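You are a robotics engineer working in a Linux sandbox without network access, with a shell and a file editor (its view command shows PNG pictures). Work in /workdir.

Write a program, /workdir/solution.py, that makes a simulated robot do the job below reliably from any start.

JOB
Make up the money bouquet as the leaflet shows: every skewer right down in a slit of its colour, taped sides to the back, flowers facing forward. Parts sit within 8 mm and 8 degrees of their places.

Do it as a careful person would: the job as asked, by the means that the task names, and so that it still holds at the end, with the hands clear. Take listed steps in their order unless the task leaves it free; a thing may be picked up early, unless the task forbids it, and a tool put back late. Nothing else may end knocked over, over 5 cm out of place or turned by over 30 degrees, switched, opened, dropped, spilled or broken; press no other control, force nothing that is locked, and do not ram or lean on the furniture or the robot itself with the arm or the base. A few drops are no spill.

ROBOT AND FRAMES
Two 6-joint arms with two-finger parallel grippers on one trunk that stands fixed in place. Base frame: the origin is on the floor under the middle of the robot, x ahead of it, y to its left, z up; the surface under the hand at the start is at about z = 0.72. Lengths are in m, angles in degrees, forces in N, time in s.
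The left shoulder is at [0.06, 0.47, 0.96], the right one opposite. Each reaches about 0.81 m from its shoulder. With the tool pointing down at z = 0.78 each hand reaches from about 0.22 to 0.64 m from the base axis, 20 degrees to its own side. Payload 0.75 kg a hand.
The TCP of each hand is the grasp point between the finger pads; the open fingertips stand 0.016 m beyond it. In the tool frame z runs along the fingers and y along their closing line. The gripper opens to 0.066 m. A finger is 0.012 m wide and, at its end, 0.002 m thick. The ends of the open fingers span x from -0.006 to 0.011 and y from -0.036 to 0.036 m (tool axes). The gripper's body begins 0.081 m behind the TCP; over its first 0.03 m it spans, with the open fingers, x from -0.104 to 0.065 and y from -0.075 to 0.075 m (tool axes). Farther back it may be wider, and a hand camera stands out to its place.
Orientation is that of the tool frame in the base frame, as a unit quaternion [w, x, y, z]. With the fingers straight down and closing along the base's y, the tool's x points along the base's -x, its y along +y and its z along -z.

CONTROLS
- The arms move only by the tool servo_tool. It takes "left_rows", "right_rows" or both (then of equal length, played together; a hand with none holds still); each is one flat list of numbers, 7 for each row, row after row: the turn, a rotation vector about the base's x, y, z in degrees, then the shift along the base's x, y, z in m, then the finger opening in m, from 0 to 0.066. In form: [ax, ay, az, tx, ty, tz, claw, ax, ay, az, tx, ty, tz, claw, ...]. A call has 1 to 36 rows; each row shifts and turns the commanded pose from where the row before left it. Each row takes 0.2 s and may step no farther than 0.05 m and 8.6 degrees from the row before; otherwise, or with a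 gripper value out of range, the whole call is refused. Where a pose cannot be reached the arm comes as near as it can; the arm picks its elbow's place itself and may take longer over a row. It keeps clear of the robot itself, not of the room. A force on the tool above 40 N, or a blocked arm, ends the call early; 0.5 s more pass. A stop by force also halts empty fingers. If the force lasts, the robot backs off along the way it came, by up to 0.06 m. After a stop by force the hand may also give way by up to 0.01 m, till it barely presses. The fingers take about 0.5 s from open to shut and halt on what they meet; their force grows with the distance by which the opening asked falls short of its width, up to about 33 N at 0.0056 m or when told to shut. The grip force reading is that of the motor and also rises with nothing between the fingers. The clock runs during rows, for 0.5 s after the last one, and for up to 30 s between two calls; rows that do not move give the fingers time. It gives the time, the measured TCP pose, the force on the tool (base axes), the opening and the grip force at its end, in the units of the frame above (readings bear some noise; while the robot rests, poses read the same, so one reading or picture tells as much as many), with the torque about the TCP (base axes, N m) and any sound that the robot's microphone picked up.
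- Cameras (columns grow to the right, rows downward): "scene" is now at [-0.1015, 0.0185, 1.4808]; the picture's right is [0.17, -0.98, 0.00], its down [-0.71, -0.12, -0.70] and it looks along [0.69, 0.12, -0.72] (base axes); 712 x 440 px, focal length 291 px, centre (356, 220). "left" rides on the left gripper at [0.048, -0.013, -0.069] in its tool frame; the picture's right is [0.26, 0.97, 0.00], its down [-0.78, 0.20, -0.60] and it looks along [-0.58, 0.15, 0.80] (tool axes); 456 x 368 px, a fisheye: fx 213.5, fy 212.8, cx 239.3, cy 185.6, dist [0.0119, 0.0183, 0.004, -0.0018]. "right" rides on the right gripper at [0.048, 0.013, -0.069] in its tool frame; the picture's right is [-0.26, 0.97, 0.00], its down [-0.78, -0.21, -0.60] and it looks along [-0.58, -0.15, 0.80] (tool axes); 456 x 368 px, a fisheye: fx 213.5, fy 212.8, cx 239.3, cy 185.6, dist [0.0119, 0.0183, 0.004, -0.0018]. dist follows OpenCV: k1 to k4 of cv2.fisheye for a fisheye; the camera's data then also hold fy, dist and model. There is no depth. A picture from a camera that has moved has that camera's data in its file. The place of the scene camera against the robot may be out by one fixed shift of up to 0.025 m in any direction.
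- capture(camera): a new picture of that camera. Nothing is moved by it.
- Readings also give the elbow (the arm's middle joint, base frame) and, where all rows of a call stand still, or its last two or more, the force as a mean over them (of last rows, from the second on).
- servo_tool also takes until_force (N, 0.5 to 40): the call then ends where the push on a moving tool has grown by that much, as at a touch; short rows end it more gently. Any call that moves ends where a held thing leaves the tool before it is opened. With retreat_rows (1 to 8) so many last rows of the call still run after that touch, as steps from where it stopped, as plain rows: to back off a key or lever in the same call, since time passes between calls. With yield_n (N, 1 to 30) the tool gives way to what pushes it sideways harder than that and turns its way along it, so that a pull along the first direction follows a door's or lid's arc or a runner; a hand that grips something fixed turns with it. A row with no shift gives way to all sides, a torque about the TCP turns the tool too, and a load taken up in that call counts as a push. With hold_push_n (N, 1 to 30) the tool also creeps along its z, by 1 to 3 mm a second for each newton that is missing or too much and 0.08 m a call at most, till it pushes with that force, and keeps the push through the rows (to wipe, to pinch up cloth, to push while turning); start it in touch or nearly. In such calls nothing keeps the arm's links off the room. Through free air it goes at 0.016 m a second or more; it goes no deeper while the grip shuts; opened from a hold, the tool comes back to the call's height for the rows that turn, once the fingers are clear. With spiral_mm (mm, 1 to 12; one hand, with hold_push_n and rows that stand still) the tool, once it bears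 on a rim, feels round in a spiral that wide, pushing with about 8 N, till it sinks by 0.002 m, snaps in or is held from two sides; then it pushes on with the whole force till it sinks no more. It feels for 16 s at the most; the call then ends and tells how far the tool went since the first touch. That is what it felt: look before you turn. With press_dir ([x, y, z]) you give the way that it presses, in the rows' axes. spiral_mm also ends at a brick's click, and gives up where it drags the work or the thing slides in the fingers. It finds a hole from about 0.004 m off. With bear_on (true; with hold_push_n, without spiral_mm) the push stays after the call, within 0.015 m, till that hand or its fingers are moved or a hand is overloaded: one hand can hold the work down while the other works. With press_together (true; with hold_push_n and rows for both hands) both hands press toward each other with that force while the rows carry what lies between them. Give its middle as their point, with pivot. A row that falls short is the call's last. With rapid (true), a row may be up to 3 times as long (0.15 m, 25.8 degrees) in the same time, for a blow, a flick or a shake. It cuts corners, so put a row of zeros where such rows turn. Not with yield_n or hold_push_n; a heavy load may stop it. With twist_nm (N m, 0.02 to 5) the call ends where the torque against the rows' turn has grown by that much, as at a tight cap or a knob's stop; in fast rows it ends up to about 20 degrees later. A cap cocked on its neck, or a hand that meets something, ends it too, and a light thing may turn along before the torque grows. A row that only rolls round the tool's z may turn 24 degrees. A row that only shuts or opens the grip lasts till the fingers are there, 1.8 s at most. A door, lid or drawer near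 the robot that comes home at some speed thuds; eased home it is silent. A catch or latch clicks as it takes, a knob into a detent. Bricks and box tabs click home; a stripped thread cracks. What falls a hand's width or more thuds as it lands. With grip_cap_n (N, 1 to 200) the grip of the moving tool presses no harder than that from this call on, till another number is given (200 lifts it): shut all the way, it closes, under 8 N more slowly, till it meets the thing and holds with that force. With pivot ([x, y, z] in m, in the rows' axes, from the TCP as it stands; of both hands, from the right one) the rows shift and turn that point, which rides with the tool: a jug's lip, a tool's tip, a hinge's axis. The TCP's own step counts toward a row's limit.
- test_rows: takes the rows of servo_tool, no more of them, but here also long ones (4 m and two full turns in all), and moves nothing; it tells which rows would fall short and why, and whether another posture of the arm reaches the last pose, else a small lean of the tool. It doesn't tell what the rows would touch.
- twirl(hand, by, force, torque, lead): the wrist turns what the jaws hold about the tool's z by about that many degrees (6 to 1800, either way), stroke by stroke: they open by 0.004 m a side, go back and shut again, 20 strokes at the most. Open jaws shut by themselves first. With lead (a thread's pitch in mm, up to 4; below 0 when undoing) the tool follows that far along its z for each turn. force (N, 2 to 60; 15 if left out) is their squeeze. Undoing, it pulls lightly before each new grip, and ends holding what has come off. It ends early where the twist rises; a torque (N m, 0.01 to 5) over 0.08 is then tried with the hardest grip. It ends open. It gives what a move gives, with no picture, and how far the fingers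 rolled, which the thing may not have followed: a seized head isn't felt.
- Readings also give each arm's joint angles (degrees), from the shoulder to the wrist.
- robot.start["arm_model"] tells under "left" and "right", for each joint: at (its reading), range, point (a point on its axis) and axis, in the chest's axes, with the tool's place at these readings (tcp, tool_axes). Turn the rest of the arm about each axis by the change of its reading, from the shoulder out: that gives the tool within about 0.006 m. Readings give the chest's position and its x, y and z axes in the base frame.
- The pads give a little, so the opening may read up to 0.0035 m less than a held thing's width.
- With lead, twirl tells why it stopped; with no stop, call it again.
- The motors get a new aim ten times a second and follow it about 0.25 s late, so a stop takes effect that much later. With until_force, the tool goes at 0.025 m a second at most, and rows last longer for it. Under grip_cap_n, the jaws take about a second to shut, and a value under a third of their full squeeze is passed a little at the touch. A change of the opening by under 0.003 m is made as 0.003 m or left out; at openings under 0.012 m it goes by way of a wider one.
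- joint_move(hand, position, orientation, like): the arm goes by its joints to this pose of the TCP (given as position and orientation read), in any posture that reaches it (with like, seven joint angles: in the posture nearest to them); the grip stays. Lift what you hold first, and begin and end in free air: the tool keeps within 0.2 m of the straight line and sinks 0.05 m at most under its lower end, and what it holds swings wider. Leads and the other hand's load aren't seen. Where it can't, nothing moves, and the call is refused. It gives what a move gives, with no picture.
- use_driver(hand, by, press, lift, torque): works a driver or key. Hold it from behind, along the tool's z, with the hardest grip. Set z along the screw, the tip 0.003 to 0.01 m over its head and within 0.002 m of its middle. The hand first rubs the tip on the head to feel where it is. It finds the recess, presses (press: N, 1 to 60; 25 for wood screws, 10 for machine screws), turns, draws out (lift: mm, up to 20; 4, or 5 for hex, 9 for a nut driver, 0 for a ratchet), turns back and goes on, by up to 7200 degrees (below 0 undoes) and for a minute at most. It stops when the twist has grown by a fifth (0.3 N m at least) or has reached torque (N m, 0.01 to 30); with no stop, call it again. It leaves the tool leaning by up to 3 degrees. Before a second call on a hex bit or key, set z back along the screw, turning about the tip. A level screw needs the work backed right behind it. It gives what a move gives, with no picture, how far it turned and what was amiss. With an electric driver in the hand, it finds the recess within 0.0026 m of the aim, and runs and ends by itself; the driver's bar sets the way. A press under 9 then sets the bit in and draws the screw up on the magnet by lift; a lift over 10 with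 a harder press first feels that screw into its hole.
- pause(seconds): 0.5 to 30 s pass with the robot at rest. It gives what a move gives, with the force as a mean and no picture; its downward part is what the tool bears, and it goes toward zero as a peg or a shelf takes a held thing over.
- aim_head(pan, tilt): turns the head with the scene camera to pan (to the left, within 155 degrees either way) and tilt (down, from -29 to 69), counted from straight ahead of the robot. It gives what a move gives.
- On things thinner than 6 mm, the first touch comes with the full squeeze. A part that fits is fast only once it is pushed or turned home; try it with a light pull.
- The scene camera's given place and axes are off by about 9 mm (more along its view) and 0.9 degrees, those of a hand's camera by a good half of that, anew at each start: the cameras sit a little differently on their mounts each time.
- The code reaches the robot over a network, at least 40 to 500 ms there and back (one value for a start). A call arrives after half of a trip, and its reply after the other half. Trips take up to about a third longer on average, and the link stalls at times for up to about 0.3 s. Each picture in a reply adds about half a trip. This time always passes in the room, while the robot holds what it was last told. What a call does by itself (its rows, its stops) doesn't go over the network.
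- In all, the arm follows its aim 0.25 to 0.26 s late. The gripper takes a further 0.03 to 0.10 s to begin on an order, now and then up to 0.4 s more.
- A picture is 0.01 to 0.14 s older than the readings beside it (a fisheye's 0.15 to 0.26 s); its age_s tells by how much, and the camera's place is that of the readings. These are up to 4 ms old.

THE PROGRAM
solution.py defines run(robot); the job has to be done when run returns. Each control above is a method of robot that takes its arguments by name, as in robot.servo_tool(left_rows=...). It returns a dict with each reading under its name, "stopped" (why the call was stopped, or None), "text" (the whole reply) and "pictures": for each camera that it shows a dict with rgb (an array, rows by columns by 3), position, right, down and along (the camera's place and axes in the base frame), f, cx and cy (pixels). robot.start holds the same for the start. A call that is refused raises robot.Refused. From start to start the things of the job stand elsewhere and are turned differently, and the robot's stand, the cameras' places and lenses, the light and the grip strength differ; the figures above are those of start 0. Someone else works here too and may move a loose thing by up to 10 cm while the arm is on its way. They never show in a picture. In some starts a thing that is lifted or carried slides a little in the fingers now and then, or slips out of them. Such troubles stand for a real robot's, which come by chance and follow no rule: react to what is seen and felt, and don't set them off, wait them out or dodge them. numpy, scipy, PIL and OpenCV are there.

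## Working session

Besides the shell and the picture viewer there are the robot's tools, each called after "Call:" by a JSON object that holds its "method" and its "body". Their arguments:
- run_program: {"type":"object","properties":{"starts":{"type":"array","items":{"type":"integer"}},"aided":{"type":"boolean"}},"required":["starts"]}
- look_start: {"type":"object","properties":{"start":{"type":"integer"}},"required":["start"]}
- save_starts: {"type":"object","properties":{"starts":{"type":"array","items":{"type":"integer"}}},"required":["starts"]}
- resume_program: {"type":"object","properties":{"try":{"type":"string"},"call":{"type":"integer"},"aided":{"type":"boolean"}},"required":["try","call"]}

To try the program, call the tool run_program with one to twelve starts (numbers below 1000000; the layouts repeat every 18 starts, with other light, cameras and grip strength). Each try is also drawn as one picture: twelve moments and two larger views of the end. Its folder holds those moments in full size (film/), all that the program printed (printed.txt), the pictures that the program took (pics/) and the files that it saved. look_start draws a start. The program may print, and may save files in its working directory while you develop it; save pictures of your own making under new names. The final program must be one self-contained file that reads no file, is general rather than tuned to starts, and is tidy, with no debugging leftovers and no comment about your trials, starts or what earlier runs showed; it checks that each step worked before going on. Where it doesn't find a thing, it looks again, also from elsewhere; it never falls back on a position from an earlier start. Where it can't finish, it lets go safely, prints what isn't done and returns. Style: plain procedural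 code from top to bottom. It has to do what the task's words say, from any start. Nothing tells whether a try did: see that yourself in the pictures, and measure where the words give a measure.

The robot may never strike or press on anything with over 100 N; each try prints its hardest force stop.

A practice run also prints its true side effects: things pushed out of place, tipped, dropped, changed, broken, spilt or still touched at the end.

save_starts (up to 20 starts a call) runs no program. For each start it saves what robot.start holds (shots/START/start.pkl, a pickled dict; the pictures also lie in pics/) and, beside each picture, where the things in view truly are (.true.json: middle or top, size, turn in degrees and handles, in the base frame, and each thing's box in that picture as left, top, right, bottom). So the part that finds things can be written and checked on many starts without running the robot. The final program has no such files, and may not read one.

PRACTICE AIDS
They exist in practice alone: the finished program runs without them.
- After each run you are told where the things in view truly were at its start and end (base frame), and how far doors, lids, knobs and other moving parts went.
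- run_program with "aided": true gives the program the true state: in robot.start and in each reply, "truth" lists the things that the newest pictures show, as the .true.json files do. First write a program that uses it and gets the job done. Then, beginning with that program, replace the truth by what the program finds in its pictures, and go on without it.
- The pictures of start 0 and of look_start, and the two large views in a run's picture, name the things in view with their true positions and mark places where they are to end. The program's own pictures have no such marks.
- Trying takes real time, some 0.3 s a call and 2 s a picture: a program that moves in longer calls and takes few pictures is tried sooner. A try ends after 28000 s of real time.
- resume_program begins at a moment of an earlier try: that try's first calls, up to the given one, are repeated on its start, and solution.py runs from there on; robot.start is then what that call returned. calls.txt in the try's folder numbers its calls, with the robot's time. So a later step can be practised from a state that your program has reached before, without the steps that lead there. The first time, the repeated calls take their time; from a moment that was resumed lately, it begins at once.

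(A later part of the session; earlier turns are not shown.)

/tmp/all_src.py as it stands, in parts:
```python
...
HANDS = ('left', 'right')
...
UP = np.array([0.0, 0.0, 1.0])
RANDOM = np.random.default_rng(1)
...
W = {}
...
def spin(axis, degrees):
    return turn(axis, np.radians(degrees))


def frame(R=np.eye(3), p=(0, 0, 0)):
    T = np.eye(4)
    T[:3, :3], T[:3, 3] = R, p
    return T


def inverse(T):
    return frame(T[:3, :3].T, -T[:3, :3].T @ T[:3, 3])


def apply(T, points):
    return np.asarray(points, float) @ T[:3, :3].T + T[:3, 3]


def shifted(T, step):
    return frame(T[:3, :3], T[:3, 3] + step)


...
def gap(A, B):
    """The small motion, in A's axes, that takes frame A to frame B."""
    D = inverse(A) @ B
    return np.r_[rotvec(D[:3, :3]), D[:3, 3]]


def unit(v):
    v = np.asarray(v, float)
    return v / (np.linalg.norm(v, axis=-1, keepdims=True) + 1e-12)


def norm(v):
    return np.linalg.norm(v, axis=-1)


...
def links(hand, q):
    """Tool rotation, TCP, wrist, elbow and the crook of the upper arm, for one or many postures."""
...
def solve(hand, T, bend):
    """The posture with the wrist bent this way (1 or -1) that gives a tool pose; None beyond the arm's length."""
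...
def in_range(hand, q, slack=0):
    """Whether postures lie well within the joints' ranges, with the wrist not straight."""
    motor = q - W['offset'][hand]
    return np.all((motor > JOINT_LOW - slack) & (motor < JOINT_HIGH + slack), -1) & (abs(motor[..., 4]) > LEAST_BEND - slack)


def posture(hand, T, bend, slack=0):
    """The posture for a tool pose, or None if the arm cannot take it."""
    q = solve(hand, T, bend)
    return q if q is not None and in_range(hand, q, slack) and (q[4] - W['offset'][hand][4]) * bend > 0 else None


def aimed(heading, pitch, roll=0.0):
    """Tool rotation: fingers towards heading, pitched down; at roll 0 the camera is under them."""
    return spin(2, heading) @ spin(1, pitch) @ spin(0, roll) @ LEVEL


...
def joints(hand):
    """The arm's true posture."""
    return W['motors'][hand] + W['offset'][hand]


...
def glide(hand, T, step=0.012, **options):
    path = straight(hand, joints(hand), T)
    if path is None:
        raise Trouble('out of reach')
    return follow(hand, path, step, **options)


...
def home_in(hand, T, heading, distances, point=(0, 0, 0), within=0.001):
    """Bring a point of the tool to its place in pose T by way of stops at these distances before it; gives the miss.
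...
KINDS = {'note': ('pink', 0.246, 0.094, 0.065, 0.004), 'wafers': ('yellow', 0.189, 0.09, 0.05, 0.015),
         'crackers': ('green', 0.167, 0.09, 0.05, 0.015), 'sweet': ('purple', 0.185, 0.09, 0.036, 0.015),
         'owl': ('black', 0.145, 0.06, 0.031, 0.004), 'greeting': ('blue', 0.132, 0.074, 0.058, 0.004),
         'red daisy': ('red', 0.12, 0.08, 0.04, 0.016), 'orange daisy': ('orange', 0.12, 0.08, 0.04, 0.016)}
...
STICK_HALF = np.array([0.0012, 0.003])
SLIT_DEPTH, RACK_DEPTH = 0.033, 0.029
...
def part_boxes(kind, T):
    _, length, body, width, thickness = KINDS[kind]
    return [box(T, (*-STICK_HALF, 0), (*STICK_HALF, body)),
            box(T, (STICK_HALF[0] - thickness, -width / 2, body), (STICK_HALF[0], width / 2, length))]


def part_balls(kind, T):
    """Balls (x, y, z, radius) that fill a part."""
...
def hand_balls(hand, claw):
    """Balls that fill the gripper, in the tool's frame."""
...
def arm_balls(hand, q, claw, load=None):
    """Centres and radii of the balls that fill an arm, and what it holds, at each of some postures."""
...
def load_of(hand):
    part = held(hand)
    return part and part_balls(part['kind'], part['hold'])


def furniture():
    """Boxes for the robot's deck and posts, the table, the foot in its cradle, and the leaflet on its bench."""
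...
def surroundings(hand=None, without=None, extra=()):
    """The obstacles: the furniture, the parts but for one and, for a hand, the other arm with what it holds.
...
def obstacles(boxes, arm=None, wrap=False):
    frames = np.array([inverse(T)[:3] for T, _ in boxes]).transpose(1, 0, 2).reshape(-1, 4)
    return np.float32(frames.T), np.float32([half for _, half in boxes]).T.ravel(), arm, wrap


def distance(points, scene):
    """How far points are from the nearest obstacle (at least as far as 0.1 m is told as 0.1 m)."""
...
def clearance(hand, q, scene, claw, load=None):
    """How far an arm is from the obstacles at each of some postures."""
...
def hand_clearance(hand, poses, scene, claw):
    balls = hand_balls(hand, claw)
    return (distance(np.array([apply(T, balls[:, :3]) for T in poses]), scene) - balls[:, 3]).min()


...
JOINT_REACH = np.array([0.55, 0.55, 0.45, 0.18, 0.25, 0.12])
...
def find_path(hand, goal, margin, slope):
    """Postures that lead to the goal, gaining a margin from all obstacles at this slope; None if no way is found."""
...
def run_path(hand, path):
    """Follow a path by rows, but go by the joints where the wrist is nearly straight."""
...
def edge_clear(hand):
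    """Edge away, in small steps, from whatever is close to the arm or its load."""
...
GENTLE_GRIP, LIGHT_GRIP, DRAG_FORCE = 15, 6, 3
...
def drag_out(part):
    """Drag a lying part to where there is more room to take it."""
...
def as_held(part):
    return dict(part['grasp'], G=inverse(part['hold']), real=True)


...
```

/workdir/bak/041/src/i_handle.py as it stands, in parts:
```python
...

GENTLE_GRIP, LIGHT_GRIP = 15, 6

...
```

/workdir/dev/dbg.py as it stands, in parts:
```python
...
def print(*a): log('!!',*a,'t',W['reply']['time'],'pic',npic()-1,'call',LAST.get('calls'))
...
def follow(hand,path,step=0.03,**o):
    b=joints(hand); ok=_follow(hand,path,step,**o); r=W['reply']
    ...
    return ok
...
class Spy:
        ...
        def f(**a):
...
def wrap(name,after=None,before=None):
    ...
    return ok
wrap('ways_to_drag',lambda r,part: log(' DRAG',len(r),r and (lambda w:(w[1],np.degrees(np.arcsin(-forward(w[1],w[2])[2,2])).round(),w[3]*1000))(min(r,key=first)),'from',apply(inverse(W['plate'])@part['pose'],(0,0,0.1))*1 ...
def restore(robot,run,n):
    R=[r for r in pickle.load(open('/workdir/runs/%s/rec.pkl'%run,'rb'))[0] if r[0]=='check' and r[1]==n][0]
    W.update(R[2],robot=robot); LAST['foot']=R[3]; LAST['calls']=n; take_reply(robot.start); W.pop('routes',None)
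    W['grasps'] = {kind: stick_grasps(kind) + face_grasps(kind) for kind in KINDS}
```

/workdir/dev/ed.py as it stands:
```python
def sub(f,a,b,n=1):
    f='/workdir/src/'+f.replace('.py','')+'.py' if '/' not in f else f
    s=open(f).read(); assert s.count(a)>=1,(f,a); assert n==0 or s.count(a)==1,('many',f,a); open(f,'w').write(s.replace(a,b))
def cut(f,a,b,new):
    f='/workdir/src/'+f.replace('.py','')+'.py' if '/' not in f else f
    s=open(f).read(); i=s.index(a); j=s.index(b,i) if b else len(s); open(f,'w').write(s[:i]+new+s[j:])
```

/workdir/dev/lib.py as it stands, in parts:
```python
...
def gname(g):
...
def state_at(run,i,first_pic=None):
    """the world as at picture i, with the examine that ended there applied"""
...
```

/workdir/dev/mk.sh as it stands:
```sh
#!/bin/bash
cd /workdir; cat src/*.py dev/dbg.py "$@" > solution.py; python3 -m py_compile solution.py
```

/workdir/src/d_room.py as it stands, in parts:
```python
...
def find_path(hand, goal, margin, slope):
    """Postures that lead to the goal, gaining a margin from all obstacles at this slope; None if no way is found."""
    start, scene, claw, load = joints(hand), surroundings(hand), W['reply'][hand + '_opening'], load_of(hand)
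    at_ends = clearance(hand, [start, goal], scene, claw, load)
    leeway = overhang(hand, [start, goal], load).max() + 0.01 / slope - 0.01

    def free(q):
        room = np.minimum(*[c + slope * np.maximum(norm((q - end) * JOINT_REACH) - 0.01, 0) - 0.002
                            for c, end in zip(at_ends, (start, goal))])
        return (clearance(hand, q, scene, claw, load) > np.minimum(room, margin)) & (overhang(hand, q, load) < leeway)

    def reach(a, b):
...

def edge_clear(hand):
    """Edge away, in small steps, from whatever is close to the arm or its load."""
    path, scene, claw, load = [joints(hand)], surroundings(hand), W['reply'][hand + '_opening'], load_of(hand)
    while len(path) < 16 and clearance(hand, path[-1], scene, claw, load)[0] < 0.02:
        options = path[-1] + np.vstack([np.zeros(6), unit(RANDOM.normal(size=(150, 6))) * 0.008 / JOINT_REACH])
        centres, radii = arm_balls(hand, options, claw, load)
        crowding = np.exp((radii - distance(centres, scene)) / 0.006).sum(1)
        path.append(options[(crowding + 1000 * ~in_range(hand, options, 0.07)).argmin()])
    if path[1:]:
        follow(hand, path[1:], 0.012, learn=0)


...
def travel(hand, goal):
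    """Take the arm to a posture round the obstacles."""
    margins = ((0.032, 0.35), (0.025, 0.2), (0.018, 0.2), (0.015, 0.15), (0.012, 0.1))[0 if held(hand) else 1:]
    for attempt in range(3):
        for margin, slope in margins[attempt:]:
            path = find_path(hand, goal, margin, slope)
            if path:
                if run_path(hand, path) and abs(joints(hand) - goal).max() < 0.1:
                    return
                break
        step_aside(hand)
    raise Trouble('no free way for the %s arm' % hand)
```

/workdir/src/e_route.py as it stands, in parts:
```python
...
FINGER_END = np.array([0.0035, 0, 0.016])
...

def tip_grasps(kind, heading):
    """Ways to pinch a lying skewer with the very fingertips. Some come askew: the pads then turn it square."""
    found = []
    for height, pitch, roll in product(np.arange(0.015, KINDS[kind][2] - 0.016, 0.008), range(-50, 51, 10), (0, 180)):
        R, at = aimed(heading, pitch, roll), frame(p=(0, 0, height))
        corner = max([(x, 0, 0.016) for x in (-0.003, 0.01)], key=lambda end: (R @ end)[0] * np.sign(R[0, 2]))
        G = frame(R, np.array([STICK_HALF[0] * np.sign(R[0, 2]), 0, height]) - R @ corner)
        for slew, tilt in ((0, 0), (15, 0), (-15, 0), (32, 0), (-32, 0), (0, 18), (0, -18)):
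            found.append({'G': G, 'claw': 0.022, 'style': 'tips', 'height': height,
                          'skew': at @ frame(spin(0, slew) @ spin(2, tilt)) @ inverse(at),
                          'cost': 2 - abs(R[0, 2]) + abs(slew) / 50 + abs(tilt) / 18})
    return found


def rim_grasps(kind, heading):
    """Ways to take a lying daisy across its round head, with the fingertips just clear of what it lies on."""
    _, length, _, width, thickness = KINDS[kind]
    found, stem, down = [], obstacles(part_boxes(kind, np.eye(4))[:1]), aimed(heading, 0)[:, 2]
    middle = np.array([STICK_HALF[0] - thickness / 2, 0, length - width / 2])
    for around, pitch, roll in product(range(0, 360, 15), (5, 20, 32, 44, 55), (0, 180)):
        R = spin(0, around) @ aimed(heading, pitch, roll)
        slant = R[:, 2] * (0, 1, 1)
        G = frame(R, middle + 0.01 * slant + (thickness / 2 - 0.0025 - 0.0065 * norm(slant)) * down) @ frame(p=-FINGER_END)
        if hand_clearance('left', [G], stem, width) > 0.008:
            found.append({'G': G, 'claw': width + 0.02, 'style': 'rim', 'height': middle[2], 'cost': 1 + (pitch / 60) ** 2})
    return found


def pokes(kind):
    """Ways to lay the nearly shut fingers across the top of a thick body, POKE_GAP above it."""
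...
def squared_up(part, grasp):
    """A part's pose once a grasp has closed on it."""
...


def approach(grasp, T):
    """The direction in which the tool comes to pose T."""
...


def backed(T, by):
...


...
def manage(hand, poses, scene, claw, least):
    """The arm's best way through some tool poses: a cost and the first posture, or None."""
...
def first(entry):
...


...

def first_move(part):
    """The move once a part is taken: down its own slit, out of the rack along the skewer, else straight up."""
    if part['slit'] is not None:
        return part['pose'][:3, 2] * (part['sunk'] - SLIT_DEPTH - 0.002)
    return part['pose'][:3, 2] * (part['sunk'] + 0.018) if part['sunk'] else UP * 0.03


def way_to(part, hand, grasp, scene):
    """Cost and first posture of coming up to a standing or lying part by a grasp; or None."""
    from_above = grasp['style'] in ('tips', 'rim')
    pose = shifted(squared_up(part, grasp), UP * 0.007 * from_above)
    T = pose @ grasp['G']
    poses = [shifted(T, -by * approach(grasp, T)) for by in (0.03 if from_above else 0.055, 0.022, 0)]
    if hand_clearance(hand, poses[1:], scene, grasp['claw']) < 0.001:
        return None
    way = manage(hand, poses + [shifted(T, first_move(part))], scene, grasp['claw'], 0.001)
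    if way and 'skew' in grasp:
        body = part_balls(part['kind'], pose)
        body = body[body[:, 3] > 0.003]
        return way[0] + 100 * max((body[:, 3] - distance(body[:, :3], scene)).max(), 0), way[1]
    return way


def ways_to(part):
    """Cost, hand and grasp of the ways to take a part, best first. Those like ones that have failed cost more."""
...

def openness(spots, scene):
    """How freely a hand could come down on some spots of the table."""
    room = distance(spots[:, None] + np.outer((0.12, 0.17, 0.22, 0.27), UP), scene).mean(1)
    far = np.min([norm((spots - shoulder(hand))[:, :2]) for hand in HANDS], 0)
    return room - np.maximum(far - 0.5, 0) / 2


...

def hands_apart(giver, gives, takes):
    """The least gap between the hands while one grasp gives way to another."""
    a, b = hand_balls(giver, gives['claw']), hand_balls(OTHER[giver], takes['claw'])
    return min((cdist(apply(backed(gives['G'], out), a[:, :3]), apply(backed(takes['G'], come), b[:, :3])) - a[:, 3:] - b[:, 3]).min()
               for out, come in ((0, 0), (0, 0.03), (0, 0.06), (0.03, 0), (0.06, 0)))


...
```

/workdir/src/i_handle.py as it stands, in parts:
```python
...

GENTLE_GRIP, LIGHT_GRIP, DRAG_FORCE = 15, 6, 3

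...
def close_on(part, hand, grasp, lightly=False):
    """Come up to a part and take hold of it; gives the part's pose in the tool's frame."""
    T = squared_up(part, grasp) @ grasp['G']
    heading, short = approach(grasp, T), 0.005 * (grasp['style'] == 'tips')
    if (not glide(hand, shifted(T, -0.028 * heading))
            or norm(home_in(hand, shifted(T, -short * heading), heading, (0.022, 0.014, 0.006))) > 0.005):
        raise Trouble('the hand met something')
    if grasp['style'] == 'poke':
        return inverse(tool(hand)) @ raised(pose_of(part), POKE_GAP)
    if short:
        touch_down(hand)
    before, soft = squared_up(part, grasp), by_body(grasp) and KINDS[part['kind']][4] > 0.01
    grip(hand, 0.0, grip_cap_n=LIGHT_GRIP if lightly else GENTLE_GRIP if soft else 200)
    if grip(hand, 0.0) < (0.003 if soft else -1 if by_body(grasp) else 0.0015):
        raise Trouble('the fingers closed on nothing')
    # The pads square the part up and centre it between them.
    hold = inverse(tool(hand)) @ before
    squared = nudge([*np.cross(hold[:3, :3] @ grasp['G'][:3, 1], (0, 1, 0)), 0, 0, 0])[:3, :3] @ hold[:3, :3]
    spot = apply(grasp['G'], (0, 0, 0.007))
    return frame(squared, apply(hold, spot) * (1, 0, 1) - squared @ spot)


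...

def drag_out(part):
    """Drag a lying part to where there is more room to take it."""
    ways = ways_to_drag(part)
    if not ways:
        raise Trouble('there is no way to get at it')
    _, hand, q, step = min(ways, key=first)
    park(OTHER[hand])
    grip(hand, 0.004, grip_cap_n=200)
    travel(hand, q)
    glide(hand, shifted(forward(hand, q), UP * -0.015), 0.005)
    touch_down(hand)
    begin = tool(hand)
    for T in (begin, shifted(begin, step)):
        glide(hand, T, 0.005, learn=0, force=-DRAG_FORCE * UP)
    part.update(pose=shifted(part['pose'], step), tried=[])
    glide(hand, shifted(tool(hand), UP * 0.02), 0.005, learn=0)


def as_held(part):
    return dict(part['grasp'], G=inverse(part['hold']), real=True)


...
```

Call:
{"method": "resume_program", "body": {"try": "042_start115", "call": 1164, "aided": true}}

```text
start 115: the program ran to its end; ended at 2453 s after 33 calls; force stops 0; side effects: none; picture: runs/045_start115/film.png
truly, at the start (base frame, m): banknote on a skewer middle [0.392, 0.205, 0.849], turned -90.0 degrees; banknote on a skewer middle [0.452, 0.25, 0.849], turned -90.0 degrees; banknote on a skewer middle [0.512, 0.205, 0.849], turned -90.0 degrees; banknote on a skewer middle [0.572, 0.25, 0.849], turned -90.0 degrees; banknote on a skewer middle [0.632, 0.205, 0.849], turned -90.0 degrees; yellow wafers on a skewer middle [0.628, -0.255, 0.82], turned -90.0 degrees; green crackers on a skewer middle [0.588, -0.33, 0.809], turned -90.0 degrees; purple sweet on a skewer middle [0.548, -0.255, 0.818], turned -90.0 degrees; blue greeting on a skewer middle [0.514, -0.33, 0.792], turned -90.0 degrees; black owl on a skewer middle [0.474, -0.255, 0.798], turned -90.0 degrees; red silk daisy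 middle [0.443, 0.011, 0.728], turned -178.0 degrees; orange silk daisy middle [0.695, -0.213, 0.728], turned -29.0 degrees; wrapped foot with marked slits middle [0.585, -0.03, 0.868], turned -90.0 degrees; pink thank-you topper middle [0.476, 0.406, 0.78], turned -90.0 degrees; purple sweet carton middle [0.37, 0.41, 0.755], turned -90.0 degrees
truly, at the end (base frame, m): banknote on a skewer middle [0.592, -0.031, 0.885], turned -90.0 degrees; banknote on a skewer middle [0.584, 0.016, 0.881], turned -87.0 degrees; banknote on a skewer middle [0.584, -0.076, 0.881], turned -93.0 degrees; banknote on a skewer middle [0.575, 0.058, 0.872], turned -83.0 degrees; banknote on a skewer middle [0.575, -0.119, 0.872], turned -97.0 degrees; yellow wafers on a skewer middle [0.532, -0.032, 0.859], turned -90.0 degrees; green crackers on a skewer middle [0.531, 0.026, 0.843], turned -90.0 degrees; purple sweet on a skewer middle [0.531, -0.089, 0.852], turned -90.0 degrees; blue greeting on a skewer middle [0.503, -0.014, 0.828], turned -92.0 degrees; black owl on a skewer middle [0.502, -0.057, 0.833], turned -85.0 degrees; red silk daisy middle [0.503, 0.025, 0.816], turned -101.0 degrees; orange silk daisy middle [0.695, -0.213, 0.728], turned -29.0 degrees; purple sweet carton middle [0.37, 0.48, 0.755], turned -90.0 degrees; pink thank-you topper middle [0.476, 0.406, 0.78], turned -90.0 degrees; purple sweet carton middle [0.37, 0.41, 0.755], turned -90.0 degrees; purple sweet carton middle [0.37, 0.55, 0.755], turned -90.0 degrees
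```

```bash
cd /workdir; cat runs/045_start115/log.txt | cut -c1-160
```

```text
  examine r True pic 0-3 rot [0. 0.] tip [-0.6 -0.3 -4.5] sd 1.1 0.5 3333 true-est [ 4.  -0.5 -0.4] tilt 90/90 yaw -29
no p-30
  examine r True pic 4-8 rot [-0.1 -0. ] tip [-1.3 -0.3 -0.2] sd 1.0 0.5 33333 true-est [ 3.9 -0.2 -1.7] tilt 90/90 yaw -29
tips(s55,p-40,u<15,0>) 0.0035
  step_aside r call 1194
  step_aside r call 1195
  step_aside r call 1196
Traceback (most recent call last):
  File "solution.py", line 2481, in run
    try: experiment(Spy(robot))
         ~~~~~~~~~~^^^^^^^^^^^^
  File "solution.py", line 2567, in experiment
    travel(hand,way_to(part,hand,grasp,surroundings(without=part))[1])
    ~~~~~~^^^^^^^^^^^^^^^^^^^^^^^^^^^^^^^^^^^^^^^^^^^^^^^^^^^^^^^^^^^^
  File "solution.py", line 854, in travel
    raise Trouble('no free way for the %s arm' % hand)
<run_path>.Trouble: no free way for the right arm

CHECK 1197 end t 2452.9 real 80 cpu 22 pic 9
```

```bash
cd /workdir && grep -E "^racks|^plate" runs/042_start115/log.txt; grep -n -A26 "^def rack_boxes" src/h_find.py | cut -d- -f2- ; cat > dev/e16.py <<'E'
exec(open('/workdir/dev/lib.py').read())
part=state_at('042_start115',160,159); scene=surroundings(without=part)
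F=furniture(); S=[('table',obstacles(F[2:3])),('bench',obstacles(F[5:8])),('rack',obstacles(W['racks'])),('wrap',obstacles(F[:1],None,True))]
def near(q,claw):
    c,r=arm_balls('right',q,claw); return ' '.join('%s:%.0f(b%d)'%(n,(distance(c,s)-r).min()*1000,(distance(c,s)-r).argmin()) for n,s in S)
print(len(hand_balls('right',0.02)))
for c,h,g in ways_to(part):
    T=squared_up(part,g)@g['G']; b=np.sign(way_to(part,h,g,scene)[1][4])
    for u in (0,0.02,0.037):
        q=posture(h,shifted(T,UP*u),b,0.07); print(gname(g),u,np.degrees(q).round(),near(q,0.022),((links(h,q)[2]-W['plate'][:3,3])*1000).round())
E
OPENBLAS_NUM_THREADS=1 python3 dev/e16.py
```

```text
plate [537.9 -31.4 800.9] off [ 1.9 -1.4  3.9] 20 offsets [ 1.4  0.4 -1.  -3.8  0.3 -1. ] [ 0.3 -0.5  0.2 -1.7  0.4 -5.2]
racks [-164.  212.  120.  304.] [-164. -324.  120. -204.]
63
tips(s55,p-40,u)<15,0> 0 [ 16.  64.  53.  37.  32. -56.] table:2(b15) bench:11(b71) rack:-3(b64) wrap:25(b68) [  61. -280.   95.]
tips(s55,p-40,u)<15,0> 0.02 [ 16.  62.  54.  36.  33. -54.] table:22(b15) bench:11(b71) rack:14(b39) wrap:18(b68) [  61. -280.  115.]
tips(s55,p-40,u)<15,0> 0.037 [ 16.  60.  55.  34.  34. -53.] table:39(b15) bench:11(b71) rack:27(b33) wrap:10(b57) [  61. -280.  132.]
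tips(s63,p-40,u)<15,0> 0 [ 17.  66.  50.  35.  33. -53.] table:2(b15) bench:7(b71) rack:-3(b64) wrap:20(b0) [  65. -273.   95.]
tips(s63,p-40,u)<15,0> 0.02 [ 17.  63.  51.  34.  34. -52.] table:22(b15) bench:7(b71) rack:17(b64) wrap:13(b68) [  65. -273.  115.]
tips(s63,p-40,u)<15,0> 0.037 [ 17.  61.  52.  33.  35. -50.] table:39(b15) bench:7(b71) rack:32(b39) wrap:11(b57) [  65. -273.  132.]
tips(s47,p-30,f)<15,0> 0 [ 17.  67.  44.  20.  44. 140.] table:2(b10) bench:21(b64) rack:-4(b40) wrap:17(b68) [  75. -269.  112.]
tips(s47,p-30,f)<15,0> 0.02 [ 17.  65.  45.  20.  45. 140.] table:22(b10) bench:21(b64) rack:10(b28) wrap:15(b68) [  75. -269.  132.]
tips(s47,p-30,f)<15,0> 0.037 [ 17.  63.  46.  19.  46. 141.] table:39(b10) bench:21(b64) rack:23(b28) wrap:9(b58) [  75. -269.  149.]
```

```bash
cd /workdir && cat > dev/e16.py <<'E'
exec(open('/workdir/dev/lib.py').read())
for ij in ((160,159),(179,178)):
  part=state_at('042_start115',*ij); scene=surroundings(without=part)
  F=furniture(); S=[('bench',obstacles(F[5:8])),('rack',obstacles(W['racks'])),('wrap',obstacles(F[:1],None,True))]
  def near(q,claw):
    c,r=arm_balls('right',q,claw); return ' '.join('%s:%.0f(b%d)'%(n,(distance(c,s)-r).min()*1000,(distance(c,s)-r).min(0).argmin()) for n,s in S)
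  out=[]; heading=180*(part['pose'][2,0]>0)
  for height,pitch,roll,slew in product(np.arange(0.011,0.072,0.004),range(-55,56,5),(0,180),range(-40,41,5)):
    R,at=aimed(heading,pitch,roll),frame(p=(0,0,height))
    corner=max([(x,0,0.016) for x in (-0.003,0.01)],key=lambda end:(R@end)[0]*np.sign(R[0,2]))
    G=frame(R,np.array([STICK_HALF[0]*np.sign(R[0,2]),0,height])-R@corner)
    T=part['pose']@at@frame(spin(0,slew))@inverse(at)@G
    q=[posture('right',shifted(T,UP*u),1) for u in (0,0.02)]
    if q[0] is None or q[1] is None: continue
    c,r=arm_balls('right',q,0.022); d=distance(c,scene)-r; d[:,10:22]=1
    out.append((round(d.min()*1000),round(height*1000),pitch,roll,slew,q))
  out.sort(key=lambda o:-o[0]); print(sum(o[0]>=3 for o in out))
  for o in out[:16]: print(o[:5],near(o[5],0.022))
E
OPENBLAS_NUM_THREADS=1 python3 dev/e16.py
```

```text
1
(3, 47, -35, 0, 25) bench:3(b71) rack:3(b43) wrap:3(b68)
(2, 51, -35, 0, 20) bench:2(b71) rack:3(b47) wrap:7(b68)
(1, 47, -30, 180, 25) bench:22(b64) rack:1(b40) wrap:1(b68)
(1, 51, -35, 0, 15) bench:2(b71) rack:1(b43) wrap:15(b68)
(1, 51, -30, 180, 20) bench:20(b64) rack:1(b40) wrap:6(b68)
(0, 39, -35, 0, 30) bench:7(b71) rack:-0(b43) wrap:2(b68)
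(0, 43, -35, 0, 25) bench:5(b71) rack:0(b43) wrap:6(b68)
(0, 47, -35, 0, 20) bench:4(b71) rack:0(b43) wrap:10(b68)
(0, 51, -35, 0, 25) bench:1(b71) rack:5(b64) wrap:-0(b68)
(0, 55, -35, 0, 15) bench:0(b71) rack:3(b47) wrap:13(b68)
(0, 55, -35, 0, 20) bench:-0(b71) rack:5(b47) wrap:5(b68)
(-1, 39, -25, 180, 25) bench:18(b64) rack:-1(b40) wrap:4(b68)
(-1, 43, -35, 180, 30) bench:33(b15) rack:-1(b40) wrap:1(b68)
(-1, 51, -35, 180, 25) bench:28(b64) rack:-1(b71) wrap:2(b68)
(-1, 51, -30, 180, 25) bench:20(b64) rack:4(b40) wrap:-1(b68)
(-1, 55, -35, 180, 20) bench:25(b64) rack:-1(b71) wrap:7(b68)
0
```

```bash
cd /workdir && cat > dev/e16.py <<'E'
exec(open('/workdir/dev/lib.py').read())
for ij in ((160,159),(179,178)):
  part=state_at('042_start115',*ij); scene=surroundings(without=part)
  F=furniture(); S=[('bench',obstacles(F[5:8])),('rack',obstacles(W['racks'])),('wrap',obstacles(F[:1],None,True))]
  def near(q,claw):
    c,r=arm_balls('right',q,claw); return ' '.join('%s:%.0f(b%d)'%(n,(distance(c,s)-r).min()*1000,(distance(c,s)-r).min(0).argmin()) for n,s in S)
  heading=180*(part['pose'][2,0]>0)
  down=aimed(heading,0)[:,2]; middle=np.array([-0.0068,0,0.1])
  for mode in ('up','back','rake'):
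    out=[]
    if mode=='rake':
      for _ in range(60000):
        R=aimed(*RANDOM.uniform((0,25,-180),(90,70,180))); a=RANDOM.uniform(40,130); claw=RANDOM.choice((0.004,0.04,0.066)); side=RANDOM.choice((-1,1))
        T=frame(R,apply(part['pose'],middle)+0.032*spin(2,a)[:,0]+UP*0.004)@frame(p=-FINGER_END+(0,side*claw/2,0))
        q=[posture('right',shifted(T,UP*u),1) for u in (0,0.012)]
        if q[0] is None or q[1] is None: continue
        c,r=arm_balls('right',q,claw); d=distance(c,scene)-r; d[:,10:22]+=0.01
        out.append((round(d.min()*1000),round(a),claw,side,R[:,2].round(2),q))
    else:
      for around,pitch,roll in product(range(0,360,5),range(20,62,3),(0,180)):
        R=spin(0,around)@aimed(heading,pitch,roll); slant=R[:,2]*(0,1,1)
        G=frame(R,middle+0.008*slant+(0.008-0.004-0.0065*norm(slant))*down)@frame(p=-FINGER_END)
        T=part['pose']@G
        q=[posture('right',X,1) for X in (T,shifted(T,UP*0.016) if mode=='up' else backed(T,0.03))]
        if q[0] is None or q[1] is None: continue
        c,r=arm_balls('right',q,0.054); d=distance(c,scene)-r; d[:,10:22]=1
        out.append((round(d.min()*1000),around,pitch,roll,round(hand_clearance('left',[G],obstacles(part_boxes(part['kind'],np.eye(4))[:1]),0.04)*1000),q))
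    out.sort(key=lambda o:-o[0]); print(mode,sum(o[0]>=3 for o in out))
    for o in out[:5]: print('  ',*o[:5],near(o[5],0.054 if mode!='rake' else o[2]))
E
OPENBLAS_NUM_THREADS=1 python3 dev/e16.py
```

```text
up 0
   -7 205 53 180 15 bench:9(b44) rack:-7(b64) wrap:-3(b0)
   -7 205 56 180 15 bench:10(b40) rack:-7(b64) wrap:6(b0)
   -7 205 59 180 14 bench:11(b40) rack:-7(b64) wrap:14(b72)
   -10 205 50 180 16 bench:7(b44) rack:-6(b64) wrap:-10(b0)
   -20 205 47 0 15 bench:7(b47) rack:-20(b71) wrap:-13(b0)
back 0
   -6 205 50 180 16 bench:7(b44) rack:-6(b64) wrap:-6(b0)
   -7 205 53 180 15 bench:9(b44) rack:-7(b64) wrap:3(b0)
   -10 205 56 180 15 bench:10(b40) rack:-10(b64) wrap:3(b72)
   -16 205 59 180 14 bench:11(b40) rack:-16(b64) wrap:1(b72)
   -20 205 47 0 15 bench:7(b47) rack:-20(b71) wrap:-9(b0)
rake 2
   3 102 0.004 -1 [ 0.65  0.56 -0.51] bench:33(b52) rack:10(b64) wrap:4(b72)
   3 123 0.004 1 [ 0.64  0.6  -0.49] bench:46(b52) rack:5(b58) wrap:4(b72)
   2 112 0.004 1 [ 0.7   0.51 -0.5 ] bench:43(b71) rack:4(b58) wrap:2(b68)
   1 118 0.04 -1 [ 0.64  0.52 -0.57] bench:18(b71) rack:1(b49) wrap:9(b0)
   1 128 0.004 1 [ 0.63  0.58 -0.51] bench:38(b71) rack:1(b58) wrap:8(b57)
up 0
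   -4 135 41 180 3 bench:21(b52) rack:-2(b64) wrap:-4(b72)
   -7 125 44 180 -1 bench:37(b52) rack:-7(b64) wrap:-6(b72)
   -7 130 44 180 1 bench:30(b52) rack:-7(b64) wrap:-6(b72)
   -7 135 44 180 2 bench:23(b52) rack:-7(b64) wrap:-5(b72)
   -8 120 44 180 -3 bench:41(b44) rack:-7(b64) wrap:-8(b68)
back 0
   -6 125 38 0 -2 bench:36(b63) rack:-6(b72) wrap:-4(b68)
   -6 130 38 0 0 bench:29(b63) rack:-6(b72) wrap:0(b68)
   -7 120 38 0 -4 bench:40(b47) rack:-6(b72) wrap:-7(b68)
   -7 130 35 0 1 bench:27(b63) rack:2(b72) wrap:-7(b68)
   -10 130 38 180 2 bench:26(b52) rack:3(b64) wrap:-10(b72)
rake 2
   4 45 0.004 -1 [ 0.51  0.63 -0.59] bench:22(b71) rack:4(b64) wrap:8(b57)
   3 47 0.004 1 [ 0.5   0.65 -0.57] bench:19(b71) rack:3(b58) wrap:5(b57)
   1 69 0.004 1 [ 0.49  0.71 -0.5 ] bench:42(b71) rack:1(b58) wrap:8(b57)
   1 81 0.066 1 [ 0.59  0.65 -0.49] bench:46(b46) rack:1(b52) wrap:2(b68)
   0 51 0.066 1 [ 0.68  0.56 -0.46] bench:40(b46) rack:2(b52) wrap:-0(b68)
```

```bash
cd /workdir && cp bak/041/src/j_job.py src/j_job.py && python3 - <<'E'
exec(open('dev/ed.py').read())
cut('e_route','def openness(','def hands_apart(','')
cut('i_handle','def drag_out(','def as_held(','')
sub('i_handle',"GENTLE_GRIP, LIGHT_GRIP, DRAG_FORCE = 15, 6, 3","GENTLE_GRIP, LIGHT_GRIP = 15, 6")
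s=open('dev/dbg.py').read(); i=s.index("wrap('ways_to_drag'"); j=s.index('def restore'); open('dev/dbg.py','w').write(s[:i]+s[j:])
cut('e_route','def tip_grasps(','def rim_grasps(','''def tip_grasps(kind, heading, tight=False):
    """Ways to pinch a lying skewer with the very fingertips. Some come askew: the pads then turn it square.

    For a tight spot there are many more of them, and they make do with a short run-up and no room to spare.
    """
    skews = [(slew, 0) for slew in (range(-35, 36, 5) if tight else (0, 15, -15, 32, -32))] + [(0, 18), (0, -18)]
    found, heights = [], np.arange(0.015, KINDS[kind][2] - 0.016, 0.005 if tight else 0.008)
    for height, pitch, roll in product(heights, range(-40, 41, 5 if tight else 10), (0, 180)):
        R, at = aimed(heading, pitch, roll), frame(p=(0, 0, height))
        corner = max([(x, 0, 0.016) for x in (-0.003, 0.01)], key=lambda end: (R @ end)[0] * np.sign(R[0, 2]))
        G = frame(R, np.array([STICK_HALF[0] * np.sign(R[0, 2]), 0, height]) - R @ corner)
        for slew, tilt in skews:
            found.append({'G': G, 'claw': 0.022, 'style': 'tips', 'height': height, 'tight': tight,
                          'skew': at @ frame(spin(0, slew) @ spin(2, tilt)) @ inverse(at),
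                          'cost': 2 - abs(R[0, 2]) + abs(slew) / 50 + abs(tilt) / 18})
    return found


''')
cut('e_route','def first_move(','def hands_apart(','''def run_up(grasp):
    return 0.015 if grasp.get('tight') else 0.028


def first_move(part, grasp):
    """The move once a part is taken: down its own slit, out of the rack along the skewer, else straight up."""
    if part['slit'] is not None:
        return part['pose'][:3, 2] * (part['sunk'] - SLIT_DEPTH - 0.002)
    return part['pose'][:3, 2] * (part['sunk'] + 0.018) if part['sunk'] else UP * (run_up(grasp) + 0.002)


def way_to(part, hand, grasp, scene):
    """Cost and first posture of coming up to a standing or lying part by a grasp; or None."""
    from_above, least = grasp['style'] in ('tips', 'rim'), -0.003 if grasp.get('tight') else 0.001
    pose = squared_up(part, grasp)
    T = pose @ grasp['G']
    poses = [shifted(T, -by * approach(grasp, T)) for by in ((1.25 * run_up(grasp), 0.007) if from_above else (0.055, 0.022, 0))]
    if solve(hand, T, 1) is None or hand_clearance(hand, poses[1:], scene, grasp['claw']) < least:
        return None
    way = manage(hand, poses + [shifted(T, first_move(part, grasp))], scene, grasp['claw'], least)
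    if not way or not from_above:
        return way
    # Only the fingertips may come right down, and the body needs room to be turned square.
    palm, body = hand_balls(hand, grasp['claw'])[18:], part_balls(part['kind'], shifted(pose, UP * 0.007))
    room, body = (distance(apply(T, palm[:, :3]), scene) - palm[:, 3]).min(), body[body[:, 3] > 0.003]
    cost = 200 * max(0.005 - room, 0) + 100 * max((body[:, 3] - distance(body[:, :3], scene)).max(), 0)
    return (way[0] + cost, way[1]) if room > least else None


def ways_to(part, tight=False):
    """Cost, hand and grasp of the ways to take a part, best first. Those like ones that have failed cost more."""
    kind, scene, ways = part['kind'], surroundings(without=part), []
    if part['sunk']:
        more = pokes(kind) if part['slit'] is not None and KINDS[kind][4] > 0.01 else []
    else:
        heading = 180 * (part['pose'][2, 0] > 0)
        more = tip_grasps(kind, heading, tight) + (rim_grasps(kind, heading) if 'daisy' in kind else [])
    for hand, grasp in product(HANDS, W['grasps'][kind] + more):
        way = way_to(part, hand, grasp, scene)
        if way:
            failed = sum(norm(gap(grasp['G'], tried['G']) * np.repeat([0.04, 1], 3)) < 0.02 for tried in part['tried'])
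            ways.append((way[0] + 0.5 * failed + grasp.get('cost', 0), hand, grasp))
    return sorted(ways, key=first) if len(ways) > 3 or tight or part['sunk'] else ways_to(part, tight=True)


''')
sub('i_handle','first_move(part))','first_move(part, grasp))')
sub('i_handle','''    if (not glide(hand, shifted(T, -0.028 * heading))
            or norm(home_in(hand, shifted(T, -short * heading), heading, (0.022, 0.014, 0.006))) > 0.005):''','''    stops = (run_up(grasp) - short) * np.array([0.79, 0.5, 0.21])
    if (not glide(hand, shifted(T, -run_up(grasp) * heading))
            or norm(home_in(hand, shifted(T, -short * heading), heading, stops)) > 0.005):''')
cut('d_room','def edge_clear(hand):','    start, scene, claw, load = joints(hand), surroundings(hand), W[\'reply\'][hand + \'_opening\'], load_of(hand)\n    options = start','''def edging(hand, q):
    """Postures that edge away from q, in small steps, from whatever is close to the arm or its load."""
    path, scene, claw, load = [q], surroundings(hand), W['reply'][hand + '_opening'], load_of(hand)
    while len(path) < 16 and clearance(hand, path[-1], scene, claw, load)[0] < 0.02:
        options = path[-1] + np.vstack([np.zeros(6), unit(RANDOM.normal(size=(150, 6))) * 0.008 / JOINT_REACH])
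        centres, radii = arm_balls(hand, options, claw, load)
        crowding = np.exp((radii - distance(centres, scene)) / 0.006).sum(1)
        path.append(options[(crowding + 1000 * ~in_range(hand, options, 0.07)).argmin()])
    return path


def step_aside(hand):
    """Go to some nearby posture with more room, from which another way may be found."""
    follow(hand, edging(hand, joints(hand)), 0.012, learn=0)
''')
cut('d_room','    for attempt in range(3):\n        for margin',"                break\n        step_aside",'''    for attempt in range(3):
        lead_in = edging(hand, goal)[::-1] if attempt else [goal]
        for margin, slope in margins[attempt:]:
            path = find_path(hand, lead_in[0], margin, slope)
            if path:
                if (run_path(hand, path) and (len(lead_in) == 1 or follow(hand, lead_in[1:], 0.012))
                        and abs(joints(hand) - goal).max() < 0.1):
                    return
''')
E
grep -n "edge_clear" src/*.py; cat > dev/e14.py <<'E'
exec(open('/workdir/dev/lib.py').read())
for i,j,T in ((160,159,None),(179,178,None),(179,178,(0.001,-0.138,62+180,90)),(179,178,(0.001,-0.138,62,-90)),(179,178,(0.189,-0.178,-18,-90))):
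    part=state_at('042_start115',i,j)
    if T: part['pose']=W['plate']@frame(spin(2,T[2]+90)@spin(1,-T[3]),(T[0],T[1],-0.069))@frame(p=(0.0068,0,-0.06))
    print((apply(inverse(W['plate'])@part['pose'],[(0,0,0),(0,0,0.1)]).ravel()*1000).round())
    t=time.time(); ways=ways_to(part); print('  ',len(ways),round(time.time()-t,1),*['%.1f%s %s'%(c,h[0],gname(g)) for c,h,g in ways[:5]])
E
OPENBLAS_NUM_THREADS=1 python3 dev/e14.py
```

```text
[ 127. -234.  -75.  176. -146.  -75.]
   51 1.4 2.4r tips(s55,p-30,f)<20,0> 2.8r tips(s50,p-35,u)<20,0> 2.9r tips(s45,p-35,u)<25,0> 3.0r tips(s50,p-35,u)<25,0> 3.1r tips(s50,p-30,f)<20,0>
[ 160. -236.  -63.  126. -142.  -62.]
   0 0.8
[  54. -166.  -62.  -34. -119.  -62.]
   0 3.3
[  54. -166.  -76.  -34. -119.  -76.]
   0 3.2
[ 170. -235.  -76.  201. -140.  -76.]
   4 0.8 3.9r tips(s15,p-35,f)<30,0> 3.9r tips(s15,p-35,f)<35,0> 3.9r tips(s20,p-35,f)<35,0> 4.1r tips(s25,p-35,f)<35,0>
```

```bash
cd /workdir && ls && wc -l src/*.py && cat dev/mk.sh && cat dev/y7.py && cat dev/y1.py && cat dev/keep.sh
```

```text
__pycache__
bak
dev
keep
pics
runs
shots
solution.py
src
start0
truths.txt
   200 src/a_head.py
   201 src/b_move.py
   157 src/c_plate.py
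   297 src/d_room.py
   293 src/e_route.py
   157 src/f_look.py
   302 src/g_stick.py
   377 src/h_find.py
   283 src/i_handle.py
   130 src/j_job.py
  2397 total
#!/bin/bash
cd /workdir; cat src/*.py dev/dbg.py "$@" > solution.py; python3 -m py_compile solution.py
LIMIT=20000
def st(tag,hand='right'):
    T=inverse(W['plate'])@tool(hand); r=W['reply']
    log('   ',tag,'low %.1f'%(apply(T,[(-0.003,0,0.016),(0.01,0,0.016)])[:,2].min()*1000),'roll %.1f'%np.degrees(np.arcsin(T[2,1])),'F',r[hand+'_force'],'w',r[hand+'_opening'],r[hand+'_gripper_force'],'pic',npic())
def experiment(robot):
    restore(robot,'042_start115',1164); hand='right'
    part=part_for(11); park('left')
    for want,to in (('p-30',0.0035),('p-40',0.0035),('p-30',0.0035),('p-40',0.0035),('p-30',0.0),('p-40',0.0)):
        grip(hand,0.04); examine(part,hand,0.005,0.08); part['tried']=[]
        ways=[w for w in ways_to(part) if want in gname(w[2])]
        if not ways: log('no',want); continue
        grasp=ways[0][2]; log(gname(grasp),to); grip(hand,0.022)
        travel(hand,way_to(part,hand,grasp,surroundings(without=part))[1])
        T=squared_up(part,grasp)@grasp['G']
        glide(hand,shifted(T,0.028*UP)); home_in(hand,shifted(T,0.005*UP),-UP,(0.022,0.014,0.006)); st('above')
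        touch_down(hand); st('down'); picture(hand)
        grip(hand,to); st('shut'); picture(hand)
        if W['reply'][hand+'_opening']>0.0043:
            A=tool(hand); glide(hand,shifted(A,UP*0.015),0.006,learn=0); take_reply(robot.pause(seconds=20)); st('lifted'); glide(hand,shifted(A,UP*0.002),0.006,learn=0)
        grip(hand,0.022); glide(hand,shifted(tool(hand),UP*0.03),0.006,learn=0)
LIMIT=26000
def experiment(robot):
    real_run(robot)
    picture('scene')
#!/bin/bash
cd /workdir; for r in runs/$1*; do n=$(basename $r); mkdir -p keep/$n; cp -n $r/pics/*.png $r/pics/*.json keep/$n/ 2>/dev/null; done; du -sh keep
```

```bash
cd /workdir && cat src/j_job.py
```

```text
# ---------------------------------------------------------------- the job

def kind_for(slit):
    return next(kind for kind in KINDS if KINDS[kind][0] == SLITS[slit][0])


def part_for(slit):
    """The part that is in a slit, else one of its colour: the one that is held, one that lies, or the foremost."""
    parts = [part for part in W['parts'] if part['kind'] == kind_for(slit) and part['slit'] in (slit, None)]
    return min(parts, default=None, key=lambda part: (
        part['slit'] is None, not part['hand'], len(part['tried']) // 3, part['sunk'], part['pose'][0, 3]))


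def fetch(part, slit):
    """Measure a free part and pick it up in the way that suits its slit."""
    hand = hand_for(part['pose'][:3, 3])
    park(OTHER[hand])
    grip(hand, 0.04, grip_cap_n=200)
    if not examine(part, hand, *((0.006, 0.03) if part['sunk'] else (0.005, 0.08))):
        forget(part)
        raise Trouble('it is not where it was')
    if runs_into(slit, part['pose']) and tip_in(slit, part)[2] < 0.01:
        part.update(slit=slit, sunk=SLIT_DEPTH / 2, last_hand=hand)
        return
    pick = best_pick(part, slit)
    if not pick:
        part['tried'] += W['grasps'][part['kind']][:3]
        raise Trouble('there is no way to pick it up')
    park(OTHER[pick[1]])
    pick_up(part, pick[1], pick[2][0])


def carry_on(part, slit):
    """Put a held part into its slit, or pass it on if another grasp is better for that."""
    if not by_body(part['grasp']) and 0.001 < W['reply'][part['hand'] + '_opening'] < 0.003:
        put_down(part)
        raise Trouble('the skewer has rolled over between the fingers')
    routes = onward(part, slit, part['hand'], as_held(part), 12)
    chain = next((chain for _, chain in routes if workable(part, part['hand'], chain)), None)
    if chain is None:
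        raise Trouble('there is no way into the slit')
    if chain[1:]:
        pass_on(part, chain[1])
    else:
        put_in(part, slit)


def is_home(part):
    """Whether a part is seen to be right down in its slit."""
    hand = part['last_hand']
    park(OTHER[hand])
    grip(hand, 0.04, grip_cap_n=200)
    eyes = []
    for _ in range(5):
        depth = seen_depth(part, hand, eyes)
        if depth is not None:
            part['sunk'] = depth
            if depth < SLIT_DEPTH - 0.003:
                return False
            part['pose'] = raised(slit_frame(part['slit']), -SLIT_DEPTH)
            return True
    forget(part)
    raise Trouble('it is not seen in its slit')


def fill(slit):
    """Get a part of the slit's colour right down into it; False if that does not work out."""
    troubles = 0
    for _ in range(30):
        part, W['bound_for'] = part_for(slit), {hand: [] for hand in HANDS}
        try:
            if part is None or kind_for(slit) in W['last_seen']:
                if not search(kind_for(slit), []) and part is None:
                    break
            elif part['hand']:
                carry_on(part, slit)
            elif part['slit'] is None:
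                fetch(part, slit)
            elif is_home(part):
                return True
            else:
                press_home(part)
        except Trouble as trouble:
            print('%s slit: %s' % (SLITS[slit][0], trouble))
            troubles += 1
            if troubles > 7:
                break
    return False


def free_hands():
    """Put down what is still held and take both hands away; False if that does not work out."""
    try:
        for part in filter(None, map(held, HANDS)):
            put_down(part)
        for hand in HANDS:
            park(hand)
    except Trouble as trouble:
        print('hands: %s' % trouble)
    return not any(map(held, HANDS))


def prepare():
    """Raise the hands, find the plate, calibrate the arms on it and find the parts."""
    for hand in HANDS:
        by_joints(hand, joints(hand))
        follow(hand, [joints(hand) - (0, 0.22, 0, 0, 0, 0)], learn=0)
        grip(hand, 0.04)
    W['plate'] = find_plate()
    survey(learn_the_arms())


def run(robot):
    wake(robot)
    W['grasps'] = {kind: stick_grasps(kind) + face_grasps(kind) for kind in KINDS}
    undone = list(range(len(SLITS)))
    try:
        prepare()
        for slit in list(undone):
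            if fill(slit) or free_hands() and fill(slit):
                undone.remove(slit)
            elif not free_hands():
                break
    except (Trouble, robot.Refused) as trouble:
        print('stopped: %s' % trouble)
    if 'plate' in W:
        free_hands()
    print('not done: the slits in ' + ', '.join(SLITS[slit][0] for slit in undone) if undone else 'the bouquet is made up')
```

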